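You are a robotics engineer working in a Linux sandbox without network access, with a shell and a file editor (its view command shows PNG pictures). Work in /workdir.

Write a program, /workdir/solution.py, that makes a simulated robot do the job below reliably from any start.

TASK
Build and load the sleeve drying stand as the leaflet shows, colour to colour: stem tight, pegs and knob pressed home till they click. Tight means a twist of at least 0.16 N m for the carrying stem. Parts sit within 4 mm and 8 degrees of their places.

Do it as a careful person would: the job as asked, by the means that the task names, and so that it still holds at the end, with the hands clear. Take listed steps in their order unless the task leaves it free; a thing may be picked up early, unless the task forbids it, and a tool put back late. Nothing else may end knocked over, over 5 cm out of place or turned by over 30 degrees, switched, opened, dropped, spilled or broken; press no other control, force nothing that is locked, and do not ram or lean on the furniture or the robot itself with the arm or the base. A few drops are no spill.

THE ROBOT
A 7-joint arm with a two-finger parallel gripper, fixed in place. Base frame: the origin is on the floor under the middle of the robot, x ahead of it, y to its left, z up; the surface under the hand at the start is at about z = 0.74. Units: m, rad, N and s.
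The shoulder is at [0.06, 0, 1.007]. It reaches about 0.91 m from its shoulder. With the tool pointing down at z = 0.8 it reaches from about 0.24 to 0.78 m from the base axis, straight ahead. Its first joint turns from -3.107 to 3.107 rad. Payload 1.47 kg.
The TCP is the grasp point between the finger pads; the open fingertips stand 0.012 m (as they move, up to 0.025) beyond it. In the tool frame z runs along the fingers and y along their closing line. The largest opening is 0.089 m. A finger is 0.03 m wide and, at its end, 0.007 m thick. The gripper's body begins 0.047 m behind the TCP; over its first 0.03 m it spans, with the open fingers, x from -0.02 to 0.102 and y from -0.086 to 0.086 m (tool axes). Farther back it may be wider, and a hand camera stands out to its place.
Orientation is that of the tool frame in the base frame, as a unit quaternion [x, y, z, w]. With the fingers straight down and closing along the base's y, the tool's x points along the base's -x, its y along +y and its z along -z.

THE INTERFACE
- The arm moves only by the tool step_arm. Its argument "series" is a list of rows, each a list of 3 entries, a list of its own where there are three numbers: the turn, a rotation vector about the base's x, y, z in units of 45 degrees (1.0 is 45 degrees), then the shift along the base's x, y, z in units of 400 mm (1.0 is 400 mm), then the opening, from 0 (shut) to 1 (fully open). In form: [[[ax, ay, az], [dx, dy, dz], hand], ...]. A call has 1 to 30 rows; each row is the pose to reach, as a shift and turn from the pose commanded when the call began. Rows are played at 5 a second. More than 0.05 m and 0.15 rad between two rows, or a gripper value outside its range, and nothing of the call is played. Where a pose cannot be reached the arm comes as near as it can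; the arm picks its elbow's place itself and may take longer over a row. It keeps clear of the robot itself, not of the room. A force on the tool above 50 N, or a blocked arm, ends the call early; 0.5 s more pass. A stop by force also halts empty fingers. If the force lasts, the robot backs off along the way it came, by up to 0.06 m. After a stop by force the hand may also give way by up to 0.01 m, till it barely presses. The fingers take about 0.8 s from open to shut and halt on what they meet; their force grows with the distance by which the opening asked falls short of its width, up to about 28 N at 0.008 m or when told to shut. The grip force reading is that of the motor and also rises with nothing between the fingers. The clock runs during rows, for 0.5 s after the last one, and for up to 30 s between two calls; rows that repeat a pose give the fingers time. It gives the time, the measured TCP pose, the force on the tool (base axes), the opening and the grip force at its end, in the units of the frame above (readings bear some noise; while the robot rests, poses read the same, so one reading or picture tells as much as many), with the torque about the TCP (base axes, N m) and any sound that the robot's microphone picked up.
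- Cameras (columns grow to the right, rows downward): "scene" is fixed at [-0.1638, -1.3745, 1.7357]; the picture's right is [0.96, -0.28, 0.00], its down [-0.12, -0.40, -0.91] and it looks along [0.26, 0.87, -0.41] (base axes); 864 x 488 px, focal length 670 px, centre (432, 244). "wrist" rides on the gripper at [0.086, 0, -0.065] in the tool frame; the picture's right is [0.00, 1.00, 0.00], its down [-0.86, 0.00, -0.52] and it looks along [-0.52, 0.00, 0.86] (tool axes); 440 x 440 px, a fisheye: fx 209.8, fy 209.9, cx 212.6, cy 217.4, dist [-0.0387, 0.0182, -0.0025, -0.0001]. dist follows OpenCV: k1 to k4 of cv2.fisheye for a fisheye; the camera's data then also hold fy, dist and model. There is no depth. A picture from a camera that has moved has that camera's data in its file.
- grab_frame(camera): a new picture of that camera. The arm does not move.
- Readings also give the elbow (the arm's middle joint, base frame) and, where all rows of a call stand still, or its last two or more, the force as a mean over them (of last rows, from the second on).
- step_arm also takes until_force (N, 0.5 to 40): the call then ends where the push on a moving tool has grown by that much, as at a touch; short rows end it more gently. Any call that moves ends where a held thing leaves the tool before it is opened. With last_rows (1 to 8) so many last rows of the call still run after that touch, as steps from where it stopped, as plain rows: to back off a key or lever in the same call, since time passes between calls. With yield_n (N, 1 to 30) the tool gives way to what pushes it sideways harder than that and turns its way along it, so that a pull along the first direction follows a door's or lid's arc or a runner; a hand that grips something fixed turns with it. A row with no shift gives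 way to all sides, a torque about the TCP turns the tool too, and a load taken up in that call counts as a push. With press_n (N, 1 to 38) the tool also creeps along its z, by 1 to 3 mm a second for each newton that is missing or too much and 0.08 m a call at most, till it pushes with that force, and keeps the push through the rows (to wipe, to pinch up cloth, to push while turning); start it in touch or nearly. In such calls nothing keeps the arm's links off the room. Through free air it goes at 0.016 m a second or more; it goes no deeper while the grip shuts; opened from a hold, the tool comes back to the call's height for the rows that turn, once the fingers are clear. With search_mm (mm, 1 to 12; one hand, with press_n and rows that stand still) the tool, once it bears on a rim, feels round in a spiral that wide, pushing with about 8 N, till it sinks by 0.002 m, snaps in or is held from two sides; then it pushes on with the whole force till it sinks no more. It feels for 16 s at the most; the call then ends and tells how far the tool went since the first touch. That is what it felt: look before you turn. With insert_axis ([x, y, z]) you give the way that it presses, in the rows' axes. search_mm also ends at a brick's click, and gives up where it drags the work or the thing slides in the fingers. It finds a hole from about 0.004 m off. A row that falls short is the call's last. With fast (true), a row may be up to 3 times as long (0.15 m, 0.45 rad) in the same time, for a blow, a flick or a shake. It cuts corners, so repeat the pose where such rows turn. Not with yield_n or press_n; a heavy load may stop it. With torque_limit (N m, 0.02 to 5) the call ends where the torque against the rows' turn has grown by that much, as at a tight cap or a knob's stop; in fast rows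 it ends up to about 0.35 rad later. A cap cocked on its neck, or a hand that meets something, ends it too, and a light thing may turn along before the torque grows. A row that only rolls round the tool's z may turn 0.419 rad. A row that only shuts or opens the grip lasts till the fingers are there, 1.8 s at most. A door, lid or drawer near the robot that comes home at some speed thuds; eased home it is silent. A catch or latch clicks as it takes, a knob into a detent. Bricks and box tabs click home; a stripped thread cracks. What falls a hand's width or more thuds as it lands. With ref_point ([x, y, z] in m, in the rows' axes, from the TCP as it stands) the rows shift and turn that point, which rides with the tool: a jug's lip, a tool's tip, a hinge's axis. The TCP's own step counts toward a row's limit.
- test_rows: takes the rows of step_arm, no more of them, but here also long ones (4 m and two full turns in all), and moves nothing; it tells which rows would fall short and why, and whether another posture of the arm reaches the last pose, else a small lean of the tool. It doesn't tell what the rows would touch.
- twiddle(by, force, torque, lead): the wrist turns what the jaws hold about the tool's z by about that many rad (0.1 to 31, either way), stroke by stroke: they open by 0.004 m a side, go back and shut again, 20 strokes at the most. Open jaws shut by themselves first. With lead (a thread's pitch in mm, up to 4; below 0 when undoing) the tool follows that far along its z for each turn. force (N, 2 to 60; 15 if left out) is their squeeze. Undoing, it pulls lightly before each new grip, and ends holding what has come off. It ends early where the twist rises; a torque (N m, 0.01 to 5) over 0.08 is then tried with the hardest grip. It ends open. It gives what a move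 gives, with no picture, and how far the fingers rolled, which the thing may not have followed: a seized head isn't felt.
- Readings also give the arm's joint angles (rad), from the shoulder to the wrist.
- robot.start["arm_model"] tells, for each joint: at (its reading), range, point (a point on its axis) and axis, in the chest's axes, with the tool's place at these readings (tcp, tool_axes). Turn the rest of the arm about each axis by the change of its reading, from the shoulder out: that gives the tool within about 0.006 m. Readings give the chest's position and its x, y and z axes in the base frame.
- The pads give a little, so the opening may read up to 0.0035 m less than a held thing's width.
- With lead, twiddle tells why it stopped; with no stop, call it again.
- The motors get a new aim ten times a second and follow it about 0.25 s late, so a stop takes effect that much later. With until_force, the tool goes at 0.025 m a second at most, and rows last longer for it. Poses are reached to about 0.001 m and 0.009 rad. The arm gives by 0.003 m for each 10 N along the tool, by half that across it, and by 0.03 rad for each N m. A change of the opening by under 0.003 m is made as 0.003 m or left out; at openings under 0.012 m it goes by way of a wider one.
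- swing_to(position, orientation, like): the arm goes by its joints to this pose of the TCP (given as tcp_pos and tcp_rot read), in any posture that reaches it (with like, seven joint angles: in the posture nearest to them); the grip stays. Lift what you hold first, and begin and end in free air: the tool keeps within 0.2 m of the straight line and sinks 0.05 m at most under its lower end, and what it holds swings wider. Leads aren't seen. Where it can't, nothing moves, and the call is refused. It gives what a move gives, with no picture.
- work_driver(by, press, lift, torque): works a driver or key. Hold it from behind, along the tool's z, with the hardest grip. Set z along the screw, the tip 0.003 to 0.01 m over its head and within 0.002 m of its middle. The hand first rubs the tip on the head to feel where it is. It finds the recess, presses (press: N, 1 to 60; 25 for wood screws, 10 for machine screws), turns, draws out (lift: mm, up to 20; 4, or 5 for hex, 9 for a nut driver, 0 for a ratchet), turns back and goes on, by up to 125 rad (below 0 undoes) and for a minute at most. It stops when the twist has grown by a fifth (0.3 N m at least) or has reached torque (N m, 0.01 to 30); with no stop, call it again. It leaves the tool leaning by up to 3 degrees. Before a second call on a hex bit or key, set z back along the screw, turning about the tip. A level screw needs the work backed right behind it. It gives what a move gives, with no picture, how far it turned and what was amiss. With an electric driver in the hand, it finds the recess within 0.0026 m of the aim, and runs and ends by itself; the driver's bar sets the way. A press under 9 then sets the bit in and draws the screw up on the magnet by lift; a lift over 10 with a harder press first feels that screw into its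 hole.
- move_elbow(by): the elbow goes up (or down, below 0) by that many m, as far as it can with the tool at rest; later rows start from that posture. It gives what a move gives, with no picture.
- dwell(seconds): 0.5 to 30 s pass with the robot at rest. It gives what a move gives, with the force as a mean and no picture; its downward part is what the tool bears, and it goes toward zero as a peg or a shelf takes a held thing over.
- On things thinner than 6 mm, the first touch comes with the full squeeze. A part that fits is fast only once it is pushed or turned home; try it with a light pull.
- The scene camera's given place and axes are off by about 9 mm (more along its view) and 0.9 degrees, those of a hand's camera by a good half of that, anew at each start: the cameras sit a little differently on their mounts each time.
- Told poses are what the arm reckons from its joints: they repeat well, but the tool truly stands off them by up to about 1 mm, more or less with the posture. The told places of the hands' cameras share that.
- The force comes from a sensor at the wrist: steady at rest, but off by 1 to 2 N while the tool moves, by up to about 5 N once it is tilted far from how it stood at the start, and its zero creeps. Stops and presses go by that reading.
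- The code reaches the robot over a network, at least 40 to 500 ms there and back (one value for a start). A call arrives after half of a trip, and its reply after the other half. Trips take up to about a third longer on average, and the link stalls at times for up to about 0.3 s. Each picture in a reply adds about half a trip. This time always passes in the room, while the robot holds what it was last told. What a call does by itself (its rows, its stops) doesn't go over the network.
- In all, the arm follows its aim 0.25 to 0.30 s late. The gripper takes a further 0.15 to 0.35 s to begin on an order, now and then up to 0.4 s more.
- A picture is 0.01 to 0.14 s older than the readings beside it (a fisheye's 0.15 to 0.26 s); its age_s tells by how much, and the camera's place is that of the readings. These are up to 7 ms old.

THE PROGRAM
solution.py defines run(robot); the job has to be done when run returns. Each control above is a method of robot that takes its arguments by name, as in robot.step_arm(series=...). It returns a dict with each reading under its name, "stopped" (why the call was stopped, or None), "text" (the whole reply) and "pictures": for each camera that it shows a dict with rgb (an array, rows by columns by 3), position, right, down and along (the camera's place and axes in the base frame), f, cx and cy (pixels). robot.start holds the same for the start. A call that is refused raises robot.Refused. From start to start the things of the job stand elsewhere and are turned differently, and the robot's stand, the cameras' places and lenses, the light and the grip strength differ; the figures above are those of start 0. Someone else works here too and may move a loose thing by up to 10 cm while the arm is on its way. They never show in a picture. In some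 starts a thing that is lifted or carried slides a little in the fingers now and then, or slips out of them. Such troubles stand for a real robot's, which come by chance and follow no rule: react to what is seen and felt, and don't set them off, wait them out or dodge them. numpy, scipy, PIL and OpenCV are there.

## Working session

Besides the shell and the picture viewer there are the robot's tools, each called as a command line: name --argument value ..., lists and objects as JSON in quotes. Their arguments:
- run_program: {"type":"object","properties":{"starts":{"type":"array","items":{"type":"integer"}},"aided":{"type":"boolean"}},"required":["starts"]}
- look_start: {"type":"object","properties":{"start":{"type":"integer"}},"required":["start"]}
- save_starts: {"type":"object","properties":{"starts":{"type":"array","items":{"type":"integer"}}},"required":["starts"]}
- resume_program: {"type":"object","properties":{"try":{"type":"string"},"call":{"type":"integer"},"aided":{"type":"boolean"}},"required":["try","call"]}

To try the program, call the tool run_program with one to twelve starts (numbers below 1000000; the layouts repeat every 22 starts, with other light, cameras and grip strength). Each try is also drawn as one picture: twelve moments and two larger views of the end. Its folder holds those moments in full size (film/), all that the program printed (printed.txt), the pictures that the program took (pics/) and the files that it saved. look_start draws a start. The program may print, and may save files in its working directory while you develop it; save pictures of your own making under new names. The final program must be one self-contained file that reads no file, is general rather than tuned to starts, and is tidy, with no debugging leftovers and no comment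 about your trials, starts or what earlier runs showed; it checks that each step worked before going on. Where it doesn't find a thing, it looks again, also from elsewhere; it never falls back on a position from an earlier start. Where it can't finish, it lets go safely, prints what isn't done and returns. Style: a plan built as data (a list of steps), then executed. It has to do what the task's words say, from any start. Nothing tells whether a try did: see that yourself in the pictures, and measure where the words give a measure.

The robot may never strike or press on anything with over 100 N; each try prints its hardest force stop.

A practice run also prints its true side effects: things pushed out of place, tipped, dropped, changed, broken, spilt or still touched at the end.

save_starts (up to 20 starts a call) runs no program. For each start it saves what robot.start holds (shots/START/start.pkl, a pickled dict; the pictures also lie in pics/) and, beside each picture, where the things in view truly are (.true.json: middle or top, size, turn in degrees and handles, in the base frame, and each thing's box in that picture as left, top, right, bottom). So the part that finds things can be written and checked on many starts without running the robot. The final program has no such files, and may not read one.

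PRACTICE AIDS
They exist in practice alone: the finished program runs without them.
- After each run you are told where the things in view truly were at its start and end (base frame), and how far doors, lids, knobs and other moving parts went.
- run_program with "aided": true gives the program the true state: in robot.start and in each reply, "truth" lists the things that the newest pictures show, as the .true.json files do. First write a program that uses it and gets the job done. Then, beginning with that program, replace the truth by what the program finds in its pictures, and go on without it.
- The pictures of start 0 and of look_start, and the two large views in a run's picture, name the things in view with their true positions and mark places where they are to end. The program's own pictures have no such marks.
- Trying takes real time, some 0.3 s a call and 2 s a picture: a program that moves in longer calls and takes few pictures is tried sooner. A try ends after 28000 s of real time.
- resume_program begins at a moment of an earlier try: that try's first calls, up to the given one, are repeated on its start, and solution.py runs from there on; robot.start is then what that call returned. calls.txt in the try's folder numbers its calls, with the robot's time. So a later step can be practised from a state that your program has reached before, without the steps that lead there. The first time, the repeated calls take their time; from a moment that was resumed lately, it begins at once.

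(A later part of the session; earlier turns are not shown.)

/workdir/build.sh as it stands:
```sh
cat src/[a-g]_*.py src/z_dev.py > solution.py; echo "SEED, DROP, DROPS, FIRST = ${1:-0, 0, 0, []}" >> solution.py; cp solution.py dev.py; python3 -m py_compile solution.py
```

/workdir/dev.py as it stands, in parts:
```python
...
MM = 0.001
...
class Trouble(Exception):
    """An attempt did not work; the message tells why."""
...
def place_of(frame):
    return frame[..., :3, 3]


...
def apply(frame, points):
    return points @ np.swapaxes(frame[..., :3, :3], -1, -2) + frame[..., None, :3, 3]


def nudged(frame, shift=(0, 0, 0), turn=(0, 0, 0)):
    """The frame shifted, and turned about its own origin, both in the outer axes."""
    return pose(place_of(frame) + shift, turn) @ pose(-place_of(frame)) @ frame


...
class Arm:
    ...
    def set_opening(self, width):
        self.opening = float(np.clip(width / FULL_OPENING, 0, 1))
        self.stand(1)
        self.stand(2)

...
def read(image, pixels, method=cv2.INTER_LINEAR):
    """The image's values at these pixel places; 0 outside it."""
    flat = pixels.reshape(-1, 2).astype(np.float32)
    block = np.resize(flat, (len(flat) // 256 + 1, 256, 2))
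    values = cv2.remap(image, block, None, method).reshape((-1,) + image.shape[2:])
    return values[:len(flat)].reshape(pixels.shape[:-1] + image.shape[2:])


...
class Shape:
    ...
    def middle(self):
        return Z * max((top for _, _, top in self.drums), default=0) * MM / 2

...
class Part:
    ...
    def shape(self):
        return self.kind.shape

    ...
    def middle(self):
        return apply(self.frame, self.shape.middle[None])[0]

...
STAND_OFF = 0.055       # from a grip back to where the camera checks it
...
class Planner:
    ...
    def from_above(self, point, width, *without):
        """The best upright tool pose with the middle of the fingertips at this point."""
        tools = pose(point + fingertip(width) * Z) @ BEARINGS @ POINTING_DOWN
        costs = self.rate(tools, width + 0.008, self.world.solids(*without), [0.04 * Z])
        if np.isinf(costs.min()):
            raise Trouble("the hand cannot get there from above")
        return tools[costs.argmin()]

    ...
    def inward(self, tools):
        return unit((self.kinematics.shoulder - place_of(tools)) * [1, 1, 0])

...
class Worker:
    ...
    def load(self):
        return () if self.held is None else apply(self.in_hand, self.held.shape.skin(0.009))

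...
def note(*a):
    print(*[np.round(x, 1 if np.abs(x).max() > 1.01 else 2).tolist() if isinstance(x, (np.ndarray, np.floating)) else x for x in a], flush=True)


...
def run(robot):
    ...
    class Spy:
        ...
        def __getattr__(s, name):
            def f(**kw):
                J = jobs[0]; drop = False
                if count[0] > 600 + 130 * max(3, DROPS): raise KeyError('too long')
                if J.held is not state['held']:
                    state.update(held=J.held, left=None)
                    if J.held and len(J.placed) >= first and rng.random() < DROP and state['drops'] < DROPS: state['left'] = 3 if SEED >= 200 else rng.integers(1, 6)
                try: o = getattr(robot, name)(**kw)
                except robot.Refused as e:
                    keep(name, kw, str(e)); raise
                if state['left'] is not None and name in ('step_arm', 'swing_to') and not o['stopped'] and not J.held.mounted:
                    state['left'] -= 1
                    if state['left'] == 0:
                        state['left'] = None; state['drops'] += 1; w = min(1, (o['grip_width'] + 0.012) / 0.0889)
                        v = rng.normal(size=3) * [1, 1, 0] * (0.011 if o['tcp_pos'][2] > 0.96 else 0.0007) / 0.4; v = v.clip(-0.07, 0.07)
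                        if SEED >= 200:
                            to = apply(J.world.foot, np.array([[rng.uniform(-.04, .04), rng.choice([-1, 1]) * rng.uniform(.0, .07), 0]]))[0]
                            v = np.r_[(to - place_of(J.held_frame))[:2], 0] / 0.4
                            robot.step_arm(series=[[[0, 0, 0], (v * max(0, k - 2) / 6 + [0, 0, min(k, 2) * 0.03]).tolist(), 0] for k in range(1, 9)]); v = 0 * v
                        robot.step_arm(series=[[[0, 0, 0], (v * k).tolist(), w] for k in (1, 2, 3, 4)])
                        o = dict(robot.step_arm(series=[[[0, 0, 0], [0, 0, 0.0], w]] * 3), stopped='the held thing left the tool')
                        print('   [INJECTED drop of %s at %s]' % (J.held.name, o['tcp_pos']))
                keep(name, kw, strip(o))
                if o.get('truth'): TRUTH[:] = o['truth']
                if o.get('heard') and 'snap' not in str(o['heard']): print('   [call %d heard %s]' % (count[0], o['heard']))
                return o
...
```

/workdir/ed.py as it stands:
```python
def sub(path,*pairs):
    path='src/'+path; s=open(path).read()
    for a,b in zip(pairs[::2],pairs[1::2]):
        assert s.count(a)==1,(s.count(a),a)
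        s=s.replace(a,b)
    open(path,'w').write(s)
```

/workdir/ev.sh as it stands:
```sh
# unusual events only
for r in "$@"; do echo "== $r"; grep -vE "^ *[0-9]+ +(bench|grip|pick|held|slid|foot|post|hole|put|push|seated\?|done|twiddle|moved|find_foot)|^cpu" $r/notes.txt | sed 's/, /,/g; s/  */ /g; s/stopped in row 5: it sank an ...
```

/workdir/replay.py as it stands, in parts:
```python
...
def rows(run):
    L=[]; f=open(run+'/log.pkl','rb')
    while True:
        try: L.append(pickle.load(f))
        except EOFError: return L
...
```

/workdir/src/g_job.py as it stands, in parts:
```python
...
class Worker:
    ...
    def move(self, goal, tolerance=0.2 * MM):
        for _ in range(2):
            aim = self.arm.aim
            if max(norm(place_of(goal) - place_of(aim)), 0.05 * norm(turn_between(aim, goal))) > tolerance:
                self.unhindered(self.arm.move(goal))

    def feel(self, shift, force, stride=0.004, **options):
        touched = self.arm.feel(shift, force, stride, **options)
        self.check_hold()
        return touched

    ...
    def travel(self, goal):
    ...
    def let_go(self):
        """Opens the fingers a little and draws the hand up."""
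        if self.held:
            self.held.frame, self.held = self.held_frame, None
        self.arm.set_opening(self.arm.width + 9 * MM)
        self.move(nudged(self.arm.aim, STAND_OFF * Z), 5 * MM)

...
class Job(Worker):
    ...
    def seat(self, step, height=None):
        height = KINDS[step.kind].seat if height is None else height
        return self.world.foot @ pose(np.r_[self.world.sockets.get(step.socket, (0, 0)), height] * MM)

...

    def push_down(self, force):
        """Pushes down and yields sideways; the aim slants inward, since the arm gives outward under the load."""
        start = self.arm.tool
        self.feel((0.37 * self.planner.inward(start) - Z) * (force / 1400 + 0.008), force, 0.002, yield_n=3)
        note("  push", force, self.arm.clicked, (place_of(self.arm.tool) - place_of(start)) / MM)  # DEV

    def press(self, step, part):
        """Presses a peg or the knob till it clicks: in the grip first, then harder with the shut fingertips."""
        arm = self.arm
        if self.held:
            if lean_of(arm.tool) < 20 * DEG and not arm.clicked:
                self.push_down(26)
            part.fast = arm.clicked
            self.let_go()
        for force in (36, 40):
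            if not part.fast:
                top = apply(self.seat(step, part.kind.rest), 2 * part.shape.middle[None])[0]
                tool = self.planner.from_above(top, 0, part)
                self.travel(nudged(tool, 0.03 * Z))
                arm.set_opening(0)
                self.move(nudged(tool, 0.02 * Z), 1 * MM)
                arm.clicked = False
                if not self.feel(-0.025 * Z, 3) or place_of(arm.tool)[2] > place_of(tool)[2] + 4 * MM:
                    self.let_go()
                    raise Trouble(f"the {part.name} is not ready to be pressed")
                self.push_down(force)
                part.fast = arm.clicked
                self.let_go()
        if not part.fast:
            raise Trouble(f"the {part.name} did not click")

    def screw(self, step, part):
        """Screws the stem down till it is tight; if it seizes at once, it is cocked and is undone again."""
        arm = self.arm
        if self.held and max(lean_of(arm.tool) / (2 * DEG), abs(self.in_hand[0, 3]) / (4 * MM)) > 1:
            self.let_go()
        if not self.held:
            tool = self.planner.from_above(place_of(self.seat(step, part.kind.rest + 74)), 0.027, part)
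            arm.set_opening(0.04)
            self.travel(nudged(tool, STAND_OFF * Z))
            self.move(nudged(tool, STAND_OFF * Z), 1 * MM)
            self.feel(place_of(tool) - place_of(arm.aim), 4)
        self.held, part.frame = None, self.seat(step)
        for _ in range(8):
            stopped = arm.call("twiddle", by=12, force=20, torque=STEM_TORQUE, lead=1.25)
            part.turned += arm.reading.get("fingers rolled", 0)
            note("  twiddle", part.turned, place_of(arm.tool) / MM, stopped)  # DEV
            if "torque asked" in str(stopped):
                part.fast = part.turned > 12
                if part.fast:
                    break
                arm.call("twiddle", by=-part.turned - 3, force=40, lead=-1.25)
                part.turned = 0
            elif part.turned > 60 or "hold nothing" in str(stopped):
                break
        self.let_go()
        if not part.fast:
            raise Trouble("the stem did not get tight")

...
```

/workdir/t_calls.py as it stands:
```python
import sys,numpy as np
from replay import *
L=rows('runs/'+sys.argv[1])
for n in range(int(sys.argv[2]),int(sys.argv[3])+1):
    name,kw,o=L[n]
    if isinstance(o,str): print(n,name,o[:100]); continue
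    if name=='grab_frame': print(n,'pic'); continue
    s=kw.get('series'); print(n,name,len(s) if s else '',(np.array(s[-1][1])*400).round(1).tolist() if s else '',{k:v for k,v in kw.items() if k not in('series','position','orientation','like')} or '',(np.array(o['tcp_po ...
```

```bash
cd /workdir; cat > t8.py <<'E'
import pickle,glob,numpy as np,collections
C=collections.Counter()
for f in sorted(glob.glob('runs/02[0-3]_*/log.pkl')):
    h=open(f,'rb'); rows=[]
    while True:
        try: n,kw,o=pickle.load(h)
        except Exception: break
        if isinstance(o,dict) and 'tcp_pos' in o: rows.append((n,kw,{k:o.get(k) for k in('tcp_pos','contact_force','stopped','heard')}))
    for i,(n,kw,o) in enumerate(rows):
        if 'yield_n' in kw:
            C[kw['until_force'],bool(o['stopped']),bool(o['heard'])]+=1
            if not o['stopped'] or kw['until_force']>30: print(f[5:-8],kw['until_force'],'pre',rows[i-1][2]['contact_force'][2],'end',o['contact_force'],str(o['stopped'])[:70],o['heard'])
        # plain moves that missed their aim
        if n=='step_arm' and not o['stopped'] and len(kw)==1 and i:
            d=np.array(o['tcp_pos'])-rows[i-1][2]['tcp_pos']-0.4*np.array(kw['series'][-1][1])
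            if np.linalg.norm(d)>0.004: 
                j=max(k for k in range(i) if rows[k][0]!='step_arm' or len(rows[k][1])>1 or np.abs(rows[k][1]['series'][-1][1]).max()>0)
                print('   miss',f[5:-8],i,(d*1e3).round().tolist(),rows[j][0],[k for k in rows[j][1] if k!='series'][:3],str(rows[j][2]['stopped'])[:40])
print(C)
E
python3 t8.py | cut -c1-170 | head -70
```

```text
020_start10 26 pre 7.6 end [7.9, 1.0, 24.2] None snap
   miss 020_start10 112 [-11.0, -4.0, -20.0] step_arm ['until_force', 'yield_n'] None
020_start12 36 pre 1.2 end [-0.3, 0.3, 1.2] stopped in row 18: the force on the tool changed by as much as was ask snap
020_start12 26 pre 9.2 end [6.4, -0.2, 32.7] None snap
   miss 020_start12 210 [-13.0, -1.0, -25.0] step_arm ['until_force', 'yield_n'] None
   miss 020_start12 331 [-2.0, 2.0, -5.0] step_arm ['press_n', 'search_mm', 'insert_axis'] None
   miss 020_start15 238 [0.0, -1.0, -5.0] step_arm ['press_n', 'search_mm', 'insert_axis'] None
020_start16 36 pre 0.4 end [-0.6, -0.6, 2.0] stopped in row 18: the force on the tool changed by as much as was ask snap
   miss 020_start16 221 [-1.0, 2.0, -4.0] step_arm ['press_n', 'search_mm', 'insert_axis'] None
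020_start19 36 pre 0.5 end [-0.8, -0.7, 1.6] stopped in row 18: the force on the tool changed by as much as was ask snap
   miss 020_start19 230 [-2.0, 1.0, -6.0] step_arm ['press_n', 'search_mm', 'insert_axis'] None
   miss 020_start19 251 [0.0, -4.0, -5.0] step_arm ['press_n', 'search_mm', 'insert_axis'] None
020_start4 26 pre 8.4 end [9.5, 2.5, 31.7] None snap
   miss 020_start4 91 [-11.0, -4.0, -31.0] step_arm ['until_force', 'yield_n'] None
020_start4 26 pre 8.3 end [5.7, 1.3, 30.8] None snap
   miss 020_start4 156 [-11.0, -4.0, -26.0] step_arm ['until_force', 'yield_n'] None
   miss 021_start0 151 [-2.0, 1.0, -7.0] step_arm ['press_n', 'search_mm', 'insert_axis'] None
   miss 021_start0 160 [-1.0, 1.0, -6.0] step_arm ['press_n', 'search_mm', 'insert_axis'] None
021_start0 26 pre 9.4 end [-0.5, -3.0, 31.7] None None
   miss 021_start0 173 [-9.0, -1.0, -27.0] step_arm ['until_force', 'yield_n'] None
021_start18 36 pre 0.6 end [-2.0, 0.1, 2.5] stopped in row 17: the force on the tool changed by as much as was ask snap
   miss 021_start18 440 [-1.0, 2.0, -5.0] step_arm ['press_n', 'search_mm', 'insert_axis'] None
021_start20 26 pre 9.5 end [5.4, -1.8, 29.7] None snap
   miss 021_start20 207 [-12.0, 2.0, -25.0] step_arm ['until_force', 'yield_n'] None
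   miss 021_start20 333 [0.0, 1.0, -6.0] step_arm ['press_n', 'search_mm', 'insert_axis'] None
   miss 021_start20 343 [-0.0, 1.0, -7.0] step_arm ['press_n', 'search_mm', 'insert_axis'] None
   miss 021_start3 190 [-2.0, -1.0, -4.0] step_arm ['press_n', 'search_mm', 'insert_axis'] None
021_start3 36 pre 0.4 end [-0.5, 0.2, 0.5] stopped in row 17: the force on the tool changed by as much as was ask snap
   miss 021_start3 460 [-1.0, 0.0, -4.0] step_arm ['press_n', 'search_mm', 'insert_axis'] None
   miss 021_start3 530 [-1.0, -11.0, 1.0] swing_to ['position', 'like', 'orientation'] the held thing left the tool; the comman
021_start5 36 pre 0.6 end [-0.5, 0.2, 1.4] stopped in row 17: the force on the tool changed by as much as was ask snap
022_start13 36 pre 0.3 end [-0.3, 0.7, -0.2] stopped in row 18: the force on the tool changed by as much as was ask snap
022_start15 36 pre 1.5 end [-1.0, -0.6, 2.3] stopped in row 18: the force on the tool changed by as much as was ask snap
022_start9 36 pre 1.1 end [0.4, 0.1, 0.4] stopped in row 18: the force on the tool changed by as much as was ask snap
023_start112 26 pre 8.0 end [5.3, -0.3, 31.0] None snap
   miss 023_start112 191 [-13.0, -1.0, -23.0] step_arm ['until_force', 'yield_n'] None
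023_start113 26 pre 9.8 end [6.4, -0.3, 32.1] None snap
   miss 023_start113 176 [-13.0, -1.0, -21.0] step_arm ['until_force', 'yield_n'] None
   miss 023_start113 206 [-3.0, 1.0, -6.0] step_arm ['press_n', 'search_mm', 'insert_axis'] None
   miss 023_start114 46 [-2.0, 1.0, -6.0] step_arm ['press_n', 'search_mm', 'insert_axis'] None
023_start114 26 pre 8.3 end [6.9, 0.1, 29.5] None snap
   miss 023_start114 112 [-12.0, -3.0, -28.0] step_arm ['until_force', 'yield_n'] None
023_start115 26 pre 9.3 end [7.1, -2.2, 31.4] None snap
   miss 023_start115 176 [-12.0, 1.0, -21.0] step_arm ['until_force', 'yield_n'] None
   miss 023_start115 237 [-5.0, 10.0, -5.0] swing_to ['position', 'like', 'orientation'] the held thing left the tool; the comman
   miss 023_start115 281 [-1.0, 0.0, -5.0] step_arm ['press_n', 'search_mm', 'insert_axis'] None
   miss 023_start115 311 [-2.0, 1.0, -5.0] step_arm ['press_n', 'search_mm', 'insert_axis'] None
   miss 023_start121 37 [-2.0, 6.0, -2.0] swing_to ['position', 'like', 'orientation'] the held thing left the tool; the comman
023_start121 26 pre 0.5 end [6.5, 3.2, 24.9] None snap
   miss 023_start121 145 [-10.0, -4.0, -25.0] step_arm ['until_force', 'yield_n'] None
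023_start122 36 pre 1.2 end [-1.1, -0.2, 1.9] stopped in row 18: the force on the tool changed by as much as was ask snap
023_start123 36 pre 0.5 end [0.4, -0.3, 0.4] stopped in row 18: the force on the tool changed by as much as was ask snap
023_start125 36 pre 1.0 end [-0.9, 0.0, 2.0] stopped in row 18: the force on the tool changed by as much as was ask snap
Counter({(26, True, True): 132, (36, True, True): 12, (26, False, True): 10, (26, True, False): 7, (26, False, False): 1})
```

```bash
cd /workdir; python3 - <<'E'
from ed import sub
s=open('src/g_job.py').read()
i=s.index('    def push_down(self, force):'); j=s.index('    def screw(self')
s=s[:i]+'''    def push_down(self, force):
        """Pushes down and yields sideways; the aim slants inward, since the arm gives outward under the load."""
        start = self.arm.tool
        stopped = self.feel((0.37 * self.planner.inward(start) - Z) * (force / 1400 + 0.013), force, 0.002, yield_n=3)
        note("  push", force, stopped, self.arm.clicked, (place_of(self.arm.tool) - place_of(start)) / MM)  # DEV

    def press(self, step, part):
        """Presses a peg or the knob with the shut fingertips till it clicks."""
        arm = self.arm
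        if self.held:
            part.fast = arm.clicked
            self.let_go()
        for force in (34, 40):
            if not part.fast:
                top = apply(self.seat(step, part.kind.rest), 2 * part.shape.middle[None])[0]
                tool = self.planner.from_above(top, 0, part)
                self.travel(nudged(tool, 0.03 * Z))
                arm.set_opening(0)
                self.move(nudged(tool, 0.02 * Z), 1 * MM)
                arm.clicked = False
                ready = self.feel(-0.025 * Z, 3) and place_of(arm.tool)[2] < place_of(tool)[2] + 7 * MM
                note("  top", (place_of(arm.tool) - place_of(tool)) / MM)  # DEV
                if ready:
                    self.push_down(force)
                part.fast = arm.clicked
                self.move(nudged(arm.aim, STAND_OFF * Z), 5 * MM)
                arm.set_opening(0.02)
                if not ready:
                    raise Trouble(f"the {part.name} is not ready to be pressed")
        if not part.fast:
            raise Trouble(f"the {part.name} did not click")

'''+s[j:]
open('src/g_job.py','w').write(s)
E
grep -h -B6 -A7 "push 36" runs/023_start122/notes.txt | cut -c1-120 | head -8; python3 t_calls.py 023_start122 107 122 | cut -c1-170
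```

```text
 104   moved 1.0 0.60 0.60
 104   foot 0.60 156 [0.73, -0.54, 0.0]
 104   post 0.55 98 [-0.38, 0.17, -0.0]
 107   put knob h 6.6 depth 9 gap 0 [0.05, -0.39] T[0, 0, 0] t0
 108   search 2 h -0.0 [-0.16, -0.75] stopped in row 5: it sank and bears again, or is held from t
 109   push 26 False [-1.3, -0.4, 0.3]
 118   push 36 True [-1.2, -0.2, -1.3]
 123   seated? knob sure 0.88 [0.73, -0.24, -0.16] [-0.14, -0.95, 0.0] T[-1, 0, 0] t0
107 step_arm 9 [-0.0, -0.0, -13.3] {'until_force': 3.5} [501.2, 169.7, 930.9] [-0.7, -0.2, 0.6] w34.4 g 27.8 stopped in row 9: the force on the tool changed by 
108 step_arm 5 [0.0, 0.0, 0.0] {'press_n': 8, 'search_mm': 2, 'insert_axis': [0, 0, -1]} [500.9, 169.3, 923.9] [-0.7, 0.3, 0.9] w34.4 g 28.1 stopped in row 5: it sank and
109 step_arm 15 [-9.2, -3.5, -26.6] {'until_force': 26, 'yield_n': 3} [499.6, 168.9, 924.2] [-0.1, 0.5, 2.3] w34.4 g 28.2 stopped in row 14: the force on the tool changed
110 step_arm 1 [0.0, 0.0, 0.0]  [499.4, 168.9, 923.1] [-0.2, 0.0, 0.3] w43.1 g 0.0  
111 step_arm 2 [0.0, 0.0, 0.0]  [499.5, 168.9, 923.2] [-0.1, -0.2, 0.3] w43.1 g 0.1  
112 step_arm 3 [0.0, 0.0, 55.0]  [499.4, 168.8, 977.8] [-0.2, -0.1, 0.1] w43.1 g 0.1  
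113 step_arm 2 [0.7, 1.5, -1.5]  [500.8, 170.7, 976.6] [-0.2, 0.1, 0.4] w43.1 g 0.1  
114 step_arm 1 [0.0, 0.0, 0.0]  [500.7, 170.5, 976.3] [-0.3, 0.1, 0.4] w0.0 g 22.2  
115 step_arm 2 [0.0, 0.0, 0.0]  [500.7, 170.5, 976.3] [-0.2, 0.2, 0.5] w0.0 g 22.5  
116 step_arm 2 [0.0, 0.0, -10.0]  [500.3, 170.4, 965.6] [0.0, 0.1, 0.5] w0.0 g 22.4  
117 step_arm 7 [-0.0, -0.0, -25.0] {'until_force': 3} [500.1, 170.5, 948.5] [0.3, 0.2, 1.2] w0.0 g 22.5 stopped in row 7: the force on the tool changed by 
118 step_arm 18 [-11.6, -4.5, -33.7] {'until_force': 36, 'yield_n': 3} [498.9, 170.3, 947.2] [-1.1, -0.2, 1.9] w0.0 g 21.6 stopped in row 18: the force on the tool change
119 step_arm 1 [0.0, 0.0, 0.0]  [499.7, 170.7, 948.0] [-0.4, 0.3, 2.9] w10.1 g 0.1  
120 step_arm 2 [0.0, 0.0, 0.0]  [499.8, 170.7, 948.0] [-0.4, 0.2, 2.9] w10.1 g 0.0  
121 step_arm 3 [0.0, 0.0, 55.0]  [499.4, 170.4, 1001.7] [-0.2, -0.2, 0.1] w10.1 g 0.1  
122 dwell   {'seconds': 0.5} [499.5, 170.4, 1001.7] [-0.2, -0.1, 0.3] w10.1 g 0.0  
```

```bash
cd /workdir; python3 - <<'E'
from ed import sub
sub('g_job.py','''                self.move(nudged(arm.aim, STAND_OFF * Z), 5 * MM)
                arm.set_opening(0.02)
''','''                self.let_go()
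''')
sub('g_job.py','''                self.travel(nudged(tool, 0.03 * Z))
                arm.set_opening(0)
                self.move(nudged(tool, 0.02 * Z), 1 * MM)
''','''                self.travel(nudged(tool, 0.03 * Z))
                arm.set_opening(0)
                self.move(nudged(tool, 0.02 * Z))
''')
E
sh build.sh "205, 0.6, 3, [7]"; grep -n "SEED % 10" src/z_dev.py
```

```text
47:    if 100 <= SEED: PLAN[SEED % 10:] = []
```

run_program --starts '[130,131,132,133,135,136,138,139]' --aided true

```text
start 130: the program ran to its end; ended at 825 s after 442 calls; force stops 0; side effects: none; picture: runs/024_start130/film.png
truly, at the start (base frame, m): drain plate middle [0.661, 0.425, 0.759], turned -59.0 degrees; pink drip collar middle [0.431, 0.229, 0.754], turned 178.0 degrees; pink washed sleeve middle [0.619, -0.278, 0.799], turned 126.0 degrees; blue drip collar middle [0.391, 0.496, 0.751], turned 13.0 degrees; blue washed sleeve middle [0.798, -0.013, 0.781], turned -83.0 degrees; yellow drip collar middle [0.431, 0.061, 0.754], turned -158.0 degrees; yellow washed sleeve middle [0.657, -0.11, 0.799], turned 156.0 degrees; green drip collar middle [0.469, 0.53, 0.751], turned 35.0 degrees; green washed sleeve middle [0.411, -0.074, 0.799], turned -1.0 degrees; carrying stem middle [0.685, -0.22, 0.807], turned -90.0 degrees; red knob middle [0.601, 0.262, 0.764], turned -48.0 degrees; drying peg middle [0.545, 0.465, 0.806], turned -90.0 degrees; drying peg middle [0.545, 0.407, 0.806], turned -90.0 degrees; drying peg middle [0.545, 0.349, 0.806], turned -90.0 degrees; drying peg middle [0.545, 0.291, 0.806], turned -90.0 degrees; drying stand work board middle [0.57, 0.12, 0.754], turned -90.0 degrees
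truly, at the end (base frame, m): drain plate middle [0.6, 0.12, 0.781], turned -90.0 degrees; pink drip collar middle [0.564, 0.178, 0.781], turned 79.0 degrees; pink washed sleeve middle [0.619, -0.278, 0.799], turned 126.0 degrees; blue drip collar middle [0.564, 0.062, 0.781], turned 163.0 degrees; blue washed sleeve middle [0.798, -0.013, 0.781], turned -83.0 degrees; yellow drip collar middle [0.636, 0.177, 0.781], turned 55.0 degrees; yellow washed sleeve middle [0.657, -0.11, 0.799], turned 156.0 degrees; green drip collar middle [0.636, 0.061, 0.781], turned 31.0 degrees; green washed sleeve middle [0.411, -0.074, 0.799], turned -1.0 degrees; carrying stem middle [0.6, 0.12, 0.846], turned -40.0 degrees; red knob middle [0.6, 0.12, 0.907], turned -48.0 degrees; drying peg middle [0.564, 0.062, 0.815], turned -150.0 degrees; drying peg middle [0.564, 0.178, 0.815], turned 3.0 degrees; drying peg middle [0.636, 0.062, 0.815], turned -150.0 degrees; drying stand foot middle [0.6, 0.12, 0.776], turned -90.0 degrees; drying stand work board middle [0.57, 0.12, 0.754], turned -90.0 degrees
The stand is built and loaded.

start 131: the program ran to its end; ended at 805 s after 431 calls; force stops 0; side effects: none; picture: runs/024_start131/film.png
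truly, at the start (base frame, m): drain plate middle [0.628, 0.386, 0.759], turned -97.0 degrees; pink drip collar middle [0.579, 0.184, 0.754], turned -144.0 degrees; pink washed sleeve middle [0.592, -0.228, 0.799], turned -46.0 degrees; blue drip collar middle [0.413, 0.263, 0.754], turned -124.0 degrees; blue washed sleeve middle [0.44, -0.188, 0.801], turned -108.0 degrees; yellow drip collar middle [0.392, 0.061, 0.754], turned -72.0 degrees; yellow washed sleeve middle [0.402, -0.376, 0.799], turned -108.0 degrees; green drip collar middle [0.442, 0.43, 0.751], turned 69.0 degrees; green washed sleeve middle [0.379, -0.181, 0.799], turned -58.0 degrees; carrying stem middle [0.635, -0.32, 0.807], turned -90.0 degrees; red knob middle [0.371, -0.056, 0.764], turned 83.0 degrees; drying peg middle [0.495, 0.365, 0.806], turned -90.0 degrees; drying peg middle [0.495, 0.307, 0.806], turned -90.0 degrees; drying peg middle [0.495, 0.249, 0.806], turned -90.0 degrees; drying peg middle [0.495, 0.191, 0.806], turned -90.0 degrees; drying stand foot middle [0.55, 0.02, 0.776], turned -90.0 degrees
truly, at the end (base frame, m): drain plate middle [0.55, 0.02, 0.781], turned -90.0 degrees; pink drip collar middle [0.514, 0.078, 0.781], turned 90.0 degrees; pink washed sleeve middle [0.592, -0.228, 0.799], turned -46.0 degrees; blue drip collar middle [0.514, -0.038, 0.781], turned -140.0 degrees; blue washed sleeve middle [0.439, -0.188, 0.801], turned -109.0 degrees; yellow drip collar middle [0.586, 0.079, 0.781], turned 71.0 degrees; yellow washed sleeve middle [0.402, -0.376, 0.799], turned -108.0 degrees; green drip collar middle [0.585, -0.038, 0.781], turned 94.0 degrees; green washed sleeve middle [0.379, -0.181, 0.799], turned -58.0 degrees; carrying stem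 middle [0.55, 0.02, 0.846], turned -10.0 degrees; red knob middle [0.55, 0.02, 0.907], turned 53.0 degrees; drying peg middle [0.514, -0.038, 0.815], turned -105.0 degrees; drying peg middle [0.514, 0.078, 0.815], turned -46.0 degrees; drying peg middle [0.586, -0.038, 0.815], turned 165.0 degrees; drying stand foot middle [0.55, 0.02, 0.776], turned -90.0 degrees; drying stand work board middle [0.52, 0.02, 0.754], turned -90.0 degrees
The stand is built and loaded.

start 132: the program ran to its end; ended at 1796 s after 952 calls; force stops 0; side effects: none; picture: runs/024_start132/film.png
truly, at the start (base frame, m): drain plate middle [0.655, 0.39, 0.759], turned -90.0 degrees; pink drip collar middle [0.475, 0.242, 0.754], turned -15.0 degrees; pink washed sleeve middle [0.501, -0.207, 0.8], turned 60.0 degrees; blue drip collar middle [0.388, 0.489, 0.75], turned -112.0 degrees; blue washed sleeve middle [0.791, 0.008, 0.786], turned -15.0 degrees; yellow drip collar middle [0.418, 0.053, 0.754], turned -24.0 degrees; yellow washed sleeve middle [0.407, -0.221, 0.799], turned -104.0 degrees; green drip collar middle [0.43, 0.358, 0.754], turned -136.0 degrees; green washed sleeve middle [0.704, -0.054, 0.799], turned -122.0 degrees; carrying stem middle [0.685, -0.22, 0.807], turned -90.0 degrees; red knob middle [0.485, 0.01, 0.764], turned 144.0 degrees; drying peg middle [0.545, 0.465, 0.806], turned -90.0 degrees; drying peg middle [0.545, 0.407, 0.806], turned -90.0 degrees; drying peg middle [0.545, 0.349, 0.806], turned -90.0 degrees; drying peg middle [0.545, 0.291, 0.806], turned -90.0 degrees; drying stand work board middle [0.57, 0.12, 0.754], turned -90.0 degrees
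truly, at the end (base frame, m): drain plate middle [0.611, 0.105, 0.781], turned -91.0 degrees; pink drip collar middle [0.576, 0.162, 0.781], turned 35.0 degrees; pink washed sleeve middle [0.501, -0.208, 0.8], turned 60.0 degrees; blue drip collar middle [0.576, 0.046, 0.781], turned 130.0 degrees; blue washed sleeve middle [0.791, 0.008, 0.786], turned -15.0 degrees; yellow drip collar middle [0.648, 0.161, 0.781], turned -173.0 degrees; yellow washed sleeve middle [0.407, -0.221, 0.799], turned -104.0 degrees; green drip collar middle [0.635, 0.067, 0.781], turned -97.0 degrees; green washed sleeve middle [0.704, -0.054, 0.799], turned -122.0 degrees; carrying stem middle [0.612, 0.104, 0.846], turned -84.0 degrees; red knob middle [0.612, 0.104, 0.907], turned 131.0 degrees; drying peg middle [0.575, 0.046, 0.815], turned -137.0 degrees; drying peg middle [0.576, 0.162, 0.815], turned 14.0 degrees; drying peg middle [0.647, 0.046, 0.815], turned -165.0 degrees; drying stand foot middle [0.612, 0.104, 0.776], turned -90.0 degrees; drying stand work board middle [0.57, 0.12, 0.754], turned -90.0 degrees
Not done: collar at the green mark

start 133: the program ran to its end; ended at 2005 s after 997 calls; force stops 0; side effects: none; picture: runs/024_start133/film.png
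truly, at the start (base frame, m): drain plate middle [0.513, 0.522, 0.759], turned 15.0 degrees; pink drip collar middle [0.328, 0.189, 0.754], turned -79.0 degrees; pink washed sleeve middle [0.352, -0.164, 0.799], turned -124.0 degrees; blue drip collar middle [0.349, 0.411, 0.754], turned -109.0 degrees; blue washed sleeve middle [0.563, 0.008, 0.799], turned -79.0 degrees; yellow drip collar middle [0.555, 0.226, 0.754], turned -89.0 degrees; yellow washed sleeve middle [0.48, -0.08, 0.799], turned 107.0 degrees; green drip collar middle [0.235, 0.416, 0.75], turned 83.0 degrees; green washed sleeve middle [0.272, 0.01, 0.799], turned 72.0 degrees; carrying stem middle [0.535, -0.17, 0.807], turned -90.0 degrees; red knob middle [0.522, 0.336, 0.764], turned -38.0 degrees; drying peg middle [0.395, 0.515, 0.806], turned -90.0 degrees; drying peg middle [0.395, 0.457, 0.806], turned -90.0 degrees; drying peg middle [0.395, 0.399, 0.806], turned -90.0 degrees; drying peg middle [0.395, 0.341, 0.806], turned -90.0 degrees; drying stand foot middle [0.45, 0.17, 0.776], turned -90.0 degrees
truly, at the end (base frame, m): drain plate middle [0.45, 0.17, 0.781], turned -90.0 degrees; pink drip collar middle [0.414, 0.228, 0.781], turned 115.0 degrees; pink washed sleeve middle [0.352, -0.164, 0.799], turned -124.0 degrees; blue drip collar middle [0.464, 0.141, 0.786], turned -17.0 degrees; blue washed sleeve middle [0.563, 0.008, 0.799], turned -79.0 degrees; yellow drip collar middle [0.49, 0.203, 0.781], turned 25.0 degrees; yellow washed sleeve middle [0.48, -0.08, 0.799], turned 107.0 degrees; green drip collar middle [0.486, 0.111, 0.781], turned 11.0 degrees; green washed sleeve middle [0.272, 0.01, 0.799], turned 72.0 degrees; carrying stem middle [0.45, 0.17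, 0.846], turned -23.0 degrees; red knob middle [0.45, 0.17, 0.907], turned -84.0 degrees; drying peg middle [0.414, 0.112, 0.815], turned -164.0 degrees; drying peg middle [0.414, 0.228, 0.815], turned -106.0 degrees; drying peg middle [0.486, 0.112, 0.815], turned -106.0 degrees; drying peg middle [0.486, 0.228, 0.815], turned -105.0 degrees; drying stand foot middle [0.45, 0.17, 0.776], turned -90.0 degrees
KeyError: 'too long'

start 135: the program ran to its end; ended at 2146 s after 1000 calls; force stops 0; side effects: none; picture: runs/024_start135/film.png
truly, at the start (base frame, m): drain plate middle [0.555, 0.34, 0.759], turned -90.0 degrees; pink drip collar middle [0.344, 0.232, 0.754], turned -90.0 degrees; pink washed sleeve middle [0.487, -0.284, 0.799], turned -141.0 degrees; blue drip collar middle [0.381, 0.396, 0.754], turned 149.0 degrees; blue washed sleeve middle [0.494, -0.1, 0.799], turned 130.0 degrees; yellow drip collar middle [0.323, 0.097, 0.754], turned 44.0 degrees; yellow washed sleeve middle [0.311, -0.206, 0.799], turned 78.0 degrees; green drip collar middle [0.351, 0.48, 0.751], turned -178.0 degrees; green washed sleeve middle [0.691, -0.037, 0.786], turned -137.0 degrees; carrying stem middle [0.585, -0.27, 0.807], turned -90.0 degrees; red knob middle [0.372, -0.043, 0.764], turned -147.0 degrees; drying peg middle [0.445, 0.415, 0.806], turned -90.0 degrees; drying peg middle [0.445, 0.357, 0.806], turned -90.0 degrees; drying peg middle [0.445, 0.299, 0.806], turned -90.0 degrees; drying peg middle [0.445, 0.241, 0.806], turned -90.0 degrees; drying stand foot middle [0.5, 0.07, 0.776], turned -90.0 degrees
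truly, at the end (base frame, m): drain plate middle [0.484, 0.028, 0.781], turned -95.0 degrees; pink drip collar middle [0.453, 0.089, 0.781], turned -90.0 degrees; pink washed sleeve middle [0.487, -0.285, 0.799], turned -141.0 degrees; blue drip collar middle [0.442, -0.026, 0.781], turned 125.0 degrees; blue washed sleeve middle [0.543, 0.185, 0.768], turned 175.0 degrees; yellow drip collar middle [0.482, -0.027, 0.781], turned 71.0 degrees; yellow washed sleeve middle [0.311, -0.206, 0.799], turned 78.0 degrees; green drip collar middle [0.511, 0.004, 0.781], turned -166.0 degrees; green washed sleeve middle [0.691, -0.037, 0.786], turned -137.0 degrees; carrying stem middle [0.484, 0.028, 0.846], turned -88.0 degrees; red knob middle [0.484, 0.028, 0.907], turned -102.0 degrees; drying peg middle [0.442, -0.026, 0.815], turned -155.0 degrees; drying peg middle [0.453, 0.089, 0.815], turned -21.0 degrees; drying peg middle [0.514, -0.033, 0.815], turned -155.0 degrees; drying stand foot middle [0.484, 0.028, 0.776], turned -95.0 degrees; drying stand work board middle [0.47, 0.07, 0.754], turned -90.0 degrees
KeyError: 'too long'

start 136: the program ran to its end; ended at 1075 s after 564 calls; force stops 0; side effects: none; picture: runs/024_start136/film.png
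truly, at the start (base frame, m): drain plate middle [0.677, 0.411, 0.759], turned -84.0 degrees; pink drip collar middle [0.722, 0.208, 0.754], turned -175.0 degrees; pink washed sleeve middle [0.701, -0.305, 0.759], turned 178.0 degrees; blue drip collar middle [0.442, 0.406, 0.754], turned 119.0 degrees; blue washed sleeve middle [0.607, 0.009, 0.799], turned 148.0 degrees; yellow drip collar middle [0.42, 0.225, 0.754], turned -63.0 degrees; yellow washed sleeve middle [0.444, -0.1, 0.799], turned 29.0 degrees; green drip collar middle [0.397, 0.509, 0.753], turned -51.0 degrees; green washed sleeve middle [0.7, -0.009, 0.799], turned -47.0 degrees; carrying stem middle [0.685, -0.17, 0.807], turned -90.0 degrees; red knob middle [0.444, 0.165, 0.764], turned 164.0 degrees; drying peg middle [0.545, 0.515, 0.806], turned -90.0 degrees; drying peg middle [0.545, 0.457, 0.806], turned -90.0 degrees; drying peg middle [0.545, 0.399, 0.806], turned -90.0 degrees; drying peg middle [0.545, 0.341, 0.806], turned -90.0 degrees; drying stand work board middle [0.57, 0.17, 0.754], turned -90.0 degrees
truly, at the end (base frame, m): drain plate middle [0.6, 0.17, 0.781], turned -90.0 degrees; pink drip collar middle [0.564, 0.228, 0.781], turned 38.0 degrees; pink washed sleeve middle [0.701, -0.305, 0.759], turned 178.0 degrees; blue drip collar middle [0.564, 0.112, 0.781], turned -162.0 degrees; blue washed sleeve middle [0.606, 0.008, 0.799], turned 149.0 degrees; yellow drip collar middle [0.636, 0.228, 0.781], turned 86.0 degrees; yellow washed sleeve middle [0.444, -0.1, 0.799], turned 29.0 degrees; green drip collar middle [0.636, 0.112, 0.781], turned -180.0 degrees; green washed sleeve middle [0.7, -0.009, 0.799], turned -47.0 degrees; carrying stem middle [0.6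, 0.17, 0.846], turned -85.0 degrees; red knob middle [0.6, 0.17, 0.907], turned 150.0 degrees; drying peg middle [0.564, 0.112, 0.815], turned -91.0 degrees; drying peg middle [0.564, 0.228, 0.815], turned -30.0 degrees; drying peg middle [0.636, 0.112, 0.815], turned -180.0 degrees; drying peg middle [0.636, 0.228, 0.815], turned 17.0 degrees; drying stand foot middle [0.6, 0.17, 0.776], turned -90.0 degrees
The stand is built and loaded.

start 138: the program ran to its end; ended at 1994 s after 1000 calls; force stops 0; side effects: none; picture: runs/024_start138/film.png
truly, at the start (base frame, m): drain plate middle [0.642, 0.481, 0.759], turned -90.0 degrees; pink drip collar middle [0.429, 0.226, 0.754], turned -180.0 degrees; pink washed sleeve middle [0.517, -0.252, 0.759], turned 0.0 degrees; blue drip collar middle [0.385, 0.59, 0.754], turned 78.0 degrees; blue washed sleeve middle [0.595, 0.05, 0.802], turned -90.0 degrees; yellow drip collar middle [0.674, 0.117, 0.754], turned 133.0 degrees; yellow washed sleeve middle [0.58, -0.126, 0.799], turned -37.0 degrees; green drip collar middle [0.45, 0.597, 0.754], turned -123.0 degrees; green washed sleeve middle [0.53, 0.066, 0.799], turned -117.0 degrees; carrying stem middle [0.635, -0.12, 0.807], turned -90.0 degrees; red knob middle [0.385, 0.327, 0.764], turned -5.0 degrees; drying peg middle [0.495, 0.565, 0.806], turned -90.0 degrees; drying peg middle [0.495, 0.507, 0.806], turned -90.0 degrees; drying peg middle [0.495, 0.449, 0.806], turned -90.0 degrees; drying peg middle [0.495, 0.391, 0.806], turned -90.0 degrees; drying stand foot middle [0.55, 0.22, 0.776], turned -90.0 degrees
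truly, at the end (base frame, m): drain plate middle [0.549, 0.219, 0.781], turned -89.0 degrees; pink drip collar middle [0.517, 0.242, 0.781], turned 5.0 degrees; pink washed sleeve middle [0.517, -0.252, 0.759], turned 0.0 degrees; blue drip collar middle [0.514, 0.161, 0.781], turned -155.0 degrees; blue washed sleeve middle [0.595, 0.05, 0.802], turned -90.0 degrees; yellow drip collar middle [0.588, 0.218, 0.781], turned -125.0 degrees; yellow washed sleeve middle [0.58, -0.126, 0.799], turned -37.0 degrees; green drip collar middle [0.586, 0.161, 0.781], turned 19.0 degrees; green washed sleeve middle [0.53, 0.066, 0.799], turned -117.0 degrees; carrying stem middle [0.55, 0.219, 0.846], turned -25.0 degrees; red knob middle [0.55, 0.219, 0.907], turned -50.0 degrees; drying peg middle [0.514, 0.161, 0.815], turned -91.0 degrees; drying peg middle [0.514, 0.277, 0.815], turned -31.0 degrees; drying peg middle [0.586, 0.161, 0.815], turned -180.0 degrees; drying peg middle [0.586, 0.277, 0.815], turned -15.0 degrees; drying stand work board middle [0.52, 0.22, 0.754], turned -90.0 degrees
KeyError: 'too long'

start 139: the program ran to its end; ended at 939 s after 481 calls; force stops 0; side effects: none; picture: runs/024_start139/film.png
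truly, at the start (base frame, m): drain plate middle [0.548, 0.541, 0.759], turned 84.0 degrees; pink drip collar middle [0.48, 0.38, 0.754], turned 125.0 degrees; pink washed sleeve middle [0.264, -0.118, 0.799], turned -92.0 degrees; blue drip collar middle [0.309, 0.504, 0.754], turned -27.0 degrees; blue washed sleeve middle [0.405, 0.031, 0.799], turned -139.0 degrees; yellow drip collar middle [0.572, 0.29, 0.754], turned 136.0 degrees; yellow washed sleeve middle [0.26, -0.039, 0.799], turned -43.0 degrees; green drip collar middle [0.365, 0.626, 0.752], turned 163.0 degrees; green washed sleeve middle [0.32, 0.041, 0.799], turned -6.0 degrees; carrying stem middle [0.535, -0.12, 0.807], turned -90.0 degrees; red knob middle [0.291, 0.314, 0.764], turned 155.0 degrees; drying peg middle [0.395, 0.565, 0.806], turned -90.0 degrees; drying peg middle [0.395, 0.507, 0.806], turned -90.0 degrees; drying peg middle [0.395, 0.449, 0.806], turned -90.0 degrees; drying peg middle [0.395, 0.391, 0.806], turned -90.0 degrees; drying stand foot middle [0.45, 0.22, 0.776], turned -90.0 degrees
truly, at the end (base frame, m): drain plate middle [0.45, 0.22, 0.781], turned 89.0 degrees; pink drip collar middle [0.414, 0.278, 0.781], turned 152.0 degrees; pink washed sleeve middle [0.264, -0.118, 0.799], turned -92.0 degrees; blue drip collar middle [0.414, 0.163, 0.781], turned 48.0 degrees; blue washed sleeve middle [0.405, 0.031, 0.799], turned -139.0 degrees; yellow drip collar middle [0.487, 0.278, 0.781], turned -109.0 degrees; yellow washed sleeve middle [0.26, -0.039, 0.799], turned -43.0 degrees; green drip collar middle [0.486, 0.162, 0.781], turned 153.0 degrees; green washed sleeve middle [0.32, 0.041, 0.799], turned -6.0 degrees; carrying stem middle [0.45, 0.22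, 0.846], turned -74.0 degrees; red knob middle [0.45, 0.22, 0.907], turned 156.0 degrees; drying peg middle [0.414, 0.162, 0.815], turned -120.0 degrees; drying peg middle [0.414, 0.278, 0.815], turned 29.0 degrees; drying peg middle [0.486, 0.162, 0.815], turned 179.0 degrees; drying stand foot middle [0.45, 0.22, 0.776], turned -90.0 degrees; drying stand work board middle [0.42, 0.22, 0.754], turned -90.0 degrees
The stand is built and loaded.
```

```bash
cd /workdir; grep -h " push " runs/024_*/notes.txt | awk '{print $3,$4,$5}' | sort | uniq -c; grep -h " top " runs/024_*/notes.txt | awk '{print $NF}' | tr -d ']' | sort -n | sed -n '1p;$p'; for s in 132 133 135 138 136 139; do echo "== $s"; grep -E "INJ|drag|on it|collar at|search .* collar|set down|grip .*collar| met" runs/024_start$s/notes.txt | sed 's/, /,/g; s/  */ /g; s/collar at the//; s/INJECTED drop of/DROP/; s/ collar//' | grep -v "\] \[0.0,0.0,1.0\] XX" | uniq | cut -c1-95 | head -24; done
```

```text
     40 34 True True
-1.4
0.89
== 132
 252 grip yellow cost 3.1 margin 0.006 leans 0.0 0.0
 275 done  yellow mark 539.8
 275 grip green cost 3.2 margin 0.006 leans 0.0 0.0
 [DROP green at [0.6239,0.1892,0.9472]]
 green mark: the green left the fingers
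 314 search green sure 0.80 [573.1,324.2,765.5] [0.8,0.6,0.0] T[0,1,2] t90
 326 search green sure 0.79 [573.2,324.3,766.1] [0.8,0.6,0.0] T[0,1,1] t90
 326 grip green cost 11.4 margin 0.006 leans 21.1 75.0
 [DROP green at [0.6345,0.1124,0.9398]]
 green mark: the green left the fingers
 369 search green sure 0.96 [712.7,149.6,753.2] [0.0,0.0,1.0] T[0,0,1] t0
 383 search green sure 0.90 [713.0,150.2,752.9] [0.0,0.0,1.0] T[0,0,1] t0
 383 grip green cost 3.3 margin 0.006 leans 0.0 0.0
 [DROP green at [0.564,0.0752,0.9471]]
 green mark: the green left the fingers
 412 search green sure 0.79 [553.5,147.2,780.3] [-0.06,-0.02,-1.0] T[0,1,1] t0
 424 search green sure 0.75 [553.5,147.1,780.1] [0.27,-0.44,-0.86] T[0,1,1] t0
 424 grip pink cost 3.1 margin 0.006 leans 0.0 0.0
 446 done  pink mark 834.6
 459 search blue sure 0.79 [388.5,488.6,749.5] [-0.28,0.02,0.96] T[0,0,1] t18
 459 grip blue cost 2.3 margin 0.006 leans 1.4 15.0
 483 done  blue mark 921.1
 483 grip green cost 8.2 margin 0.0035 leans 28.5 165.0
 green mark: the fingers did not close on the green as expected
== 133
 322 grip yellow cost 4.0 margin 0.006 leans 0.0 0.0
 [DROP yellow at [0.4774,0.2107,0.9471]]
 yellow mark: the yellow left the fingers
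 365 search yellow sure 0.83 [489.4,202.4,780.6] [-0.01,-0.04,1.0] T[1,1,0] t0
 377 search yellow sure 0.90 [489.6,202.7,779.8] [0.02,-0.01,1.0] T[0,0,1] t0
 yellow mark: no way was found to take hold of the yellow
 403 search yellow sure 0.85 [489.4,202.4,780.2] [0.03,-0.04,1.0] T[1,1,1] t0
 415 search yellow sure 0.89 [489.7,202.6,779.8] [0.02,-0.02,1.0] T[0,0,1] t0
 yellow mark: no way was found to take hold of the yellow
 429 search yellow sure 0.83 [489.5,202.1,780.3] [0.01,-0.04,1.0] T[0,1,1] t0
 441 search yellow sure 0.90 [489.8,202.6,779.7] [0.02,-0.02,1.0] T[0,0,1] t0
 453 search green sure 0.88 [235.3,416.2,748.3] [-0.25,0.01,0.97] T[0,0,2] t16
 453 grip green cost 2.3 margin 0.006 leans 2.7 15.0
 476 done  green mark 909.9
 476 grip pink cost 3.1 margin 0.006 leans 0.0 0.0
 501 done  pink mark 954.6
 501 grip blue cost 3.0 margin 0.006 leans 0.0 0.0
 [DROP blue at [0.4765,0.1256,0.9473]]
 blue mark: the blue left the fingers
 543 search blue sure 0.90 [463.4,140.3,785.6] [-0.06,0.25,0.97] T[1,1,0] t16
 559 search blue sure 0.85 [463.5,140.7,784.4] [-0.05,0.27,0.96] T[1,0,2] t16
 blue mark: no way was found to take hold of the blue
 587 search blue sure 0.85 [463.5,140.5,786.0] [0.1,-0.23,-0.97] T[1,1,0] t16
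 603 search blue sure 0.85 [463.5,140.6,784.2] [0.05,-0.26,-0.96] T[0,0,2] t16
== 135
 249 grip yellow cost 3.1 margin 0.006 leans 0.0 0.0
 [DROP yellow at [0.4982,0.0508,0.9475]]
 yellow mark: the yellow left the fingers
 289 search yellow sure 0.86 [501.8,17.5,782.1] [-0.02,-0.03,1.0] T[1,0,-1] t0
 303 search yellow sure 0.88 [501.7,17.7,782.0] [-0.01,-0.01,1.0] T[1,-1,-1] t0
 [DROP blue sleeve at [0.5292,0.1064,0.8961]]
 yellow mark: the blue sleeve left the fingers
 yellow mark: no way was found to take hold of the yellow
 369 search yellow sure 0.84 [480.8,-24.7,782.1] [-0.06,0.01,-1.0] T[1,0,-1] t0
 383 search yellow sure 0.80 [480.6,-24.7,781.9] [0.01,-0.0,1.0] T[1,0,-1] t0
 397 search green sure 0.89 [350.3,480.0,750.9] [0.01,0.3,0.95] T[1,0,0] t18
 397 grip green cost 2.3 margin 0.006 leans 8.8 15.0
 [DROP green at [0.5028,-0.011,0.9488]]
 green mark: the green left the fingers
 437 search green sure 0.72 [510.6,4.6,781.7] [-0.03,0.02,-1.0] T[0,-1,-1] t0
 449 search green sure 0.71 [511.1,4.0,786.6] [-0.2,-0.27,-0.94] T[0,0,-6] t0
 green mark: no way was found to take hold of the green
 477 search green sure 0.68 [510.6,4.6,781.3] [0.0,-0.0,1.0] T[0,-1,0] t0
 489 search green sure 0.73 [509.8,3.4,780.5] [0.31,0.5,0.81] T[1,1,1] t0
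 green mark: no way was found to take hold of the green
 503 search green sure 0.67 [511.2,4.9,783.8] [-0.11,-0.12,-0.99] T[0,-1,-3] t0
 515 search green sure 0.75 [509.2,2.5,779.5] [-0.45,-0.49,-0.75] T[2,1,2] t0
 515 grip pink cost 3.1 margin 0.006 leans 0.0 0.0
 539 done  pink mark 1176.9
== 138
 251 grip yellow cost 3.1 margin 0.006 leans 0.0 0.0
 [DROP yellow at [0.5845,0.2729,0.9471]]
 yellow mark: the yellow left the fingers
 290 search yellow sure 0.83 [537.7,247.8,793.3] [0.35,-0.94,-0.01] T[-2,1,1] t90
 304 search yellow sure 0.87 [537.6,248.2,792.7] [0.37,-0.93,-0.0] T[-2,1,1] t90
 304 grip yellow cost 8.5 margin 0.006 leans 59.9 150.0
 [DROP yellow at [0.5905,0.2211,0.9451]]
 yellow mark: the yellow left the fingers
 373 search yellow sure 0.89 [590.1,216.6,780.9] [0.02,-0.02,1.0] T[-1,1,0] t180
 385 search yellow sure 0.91 [590.2,216.9,780.6] [0.03,0.0,1.0] T[-1,1,0] t180
 yellow mark: no way was found to take hold of the yellow
 399 search yellow sure 0.88 [590.3,216.8,780.4] [0.03,-0.01,1.0] T[-1,1,1] t180
 411 search yellow sure 0.88 [590.3,217.0,780.5] [0.03,-0.0,1.0] T[-1,1,0] t180
 411 grip green cost 3.3 margin 0.006 leans 15.0 15.0
 438 done  green mark 826.0
 438 grip pink cost 3.2 margin 0.006 leans 0.0 0.0
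 [DROP pink at [0.5335,0.255,0.949]]
 pink mark: the pink left the fingers
 479 search pink sure 0.76 [535.0,254.3,780.5] [-0.0,0.02,1.0] T[-2,1,1] t0
 491 search pink sure 0.76 [535.3,255.1,781.6] [0.05,0.13,0.99] T[-2,0,-1] t0
 491 drag pink [-25.0,-43.3,0.0] 75.0
 497 on it [0.7,0.4,-7.0] [-0.3,-0.6,1.5]
 498 dragged [-25.3,-42.6,-7.0] [-0.2,-0.3,1.1]
 515 search pink sure 0.77 [535.9,254.9,780.7] [-0.02,0.01,1.0] T[-2,1,0] t0
== 136
 249 grip yellow cost 3.1 margin 0.006 leans 0.0 0.0
 271 done  yellow mark 550.9
 284 search green sure 0.88 [395.8,508.8,753.9] [-0.46,-0.04,0.89] T[0,0,-2] t25
 284 grip green cost 2.2 margin 0.006 leans 12.4 15.0
 [DROP green at [0.6056,0.1407,0.9445]]
 green mark: the green left the fingers
 324 search green sure 0.89 [571.6,22.1,754.7] [0.0,0.0,1.0] T[0,1,-1] t0
 336 search green sure 0.76 [571.3,22.5,754.6] [0.0,0.0,1.0] T[1,1,-1] t0
 336 grip green cost 5.4 margin 0.006 leans 15.0 15.0
 [DROP green at [0.5579,0.138,0.9502]]
 green mark: the green left the fingers
 377 search green sure 0.81 [560.3,135.6,781.4] [-0.01,0.0,1.0] T[0,0,0] t0
 391 search green sure 0.70 [560.3,136.2,780.8] [-0.0,-0.0,1.0] T[0,0,0] t0
 391 drag green [-15.0,26.0,0.0] 45.0
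 397 on it [0.2,0.4,-4.5] [0.6,0.0,0.3]
 398 dragged [-15.1,26.3,-4.1] [0.5,-0.1,0.2]
 415 search green sure 0.85 [547.1,156.0,781.4] [0.02,-0.02,1.0] T[0,1,0] t0
 429 search green sure 0.84 [547.3,156.4,780.9] [-0.02,0.02,1.0] T[0,1,0] t0
 429 grip green cost 4.5 margin 0.006 leans 15.9 15.0
 [DROP green at [0.6449,0.2178,0.9452]]
 green mark: the green left the fingers
 457 search green sure 0.94 [734.3,143.6,754.7] [0.0,0.0,1.0] T[1,0,-1] t0
 469 search green sure 0.90 [734.5,143.5,754.3] [0.0,0.0,1.0] T[0,1,0] t0
 469 grip pink cost 3.3 margin 0.006 leans 0.0 0.0
== 139
 249 grip yellow cost 3.2 margin 0.006 leans 0.0 0.0
 273 done  yellow mark 589.3
 285 search green sure 0.87 [365.2,625.3,750.2] [-0.0,0.37,0.93] T[0,1,2] t24
 285 grip green cost 3.6 margin 0.006 leans 12.9 30.0
 310 done  green mark 654.0
 310 grip pink cost 3.0 margin 0.006 leans 0.0 0.0
 334 done  pink mark 693.7
 334 grip blue cost 3.0 margin 0.006 leans 0.0 0.0
 [DROP blue at [0.4487,0.2148,0.9465]]
 blue mark: the blue left the fingers
 375 search blue sure 0.85 [325.2,165.4,754.0] [0.0,0.0,1.0] T[0,1,0] t180
 387 search blue sure 0.94 [325.0,165.2,753.5] [0.0,0.0,1.0] T[0,1,0] t180
 387 grip blue cost 3.1 margin 0.006 leans 0.0 0.0
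 [DROP blue at [0.4787,0.2049,0.9471]]
 blue mark: the blue left the fingers
 427 search blue sure 0.94 [558.8,164.8,753.6] [0.0,0.0,1.0] T[0,0,0] t0
 439 search blue sure 0.91 [559.2,164.7,753.6] [0.0,0.0,1.0] T[0,0,0] t0
 439 grip blue cost 3.2 margin 0.006 leans 0.0 0.0
 462 done  blue mark 920.7
```

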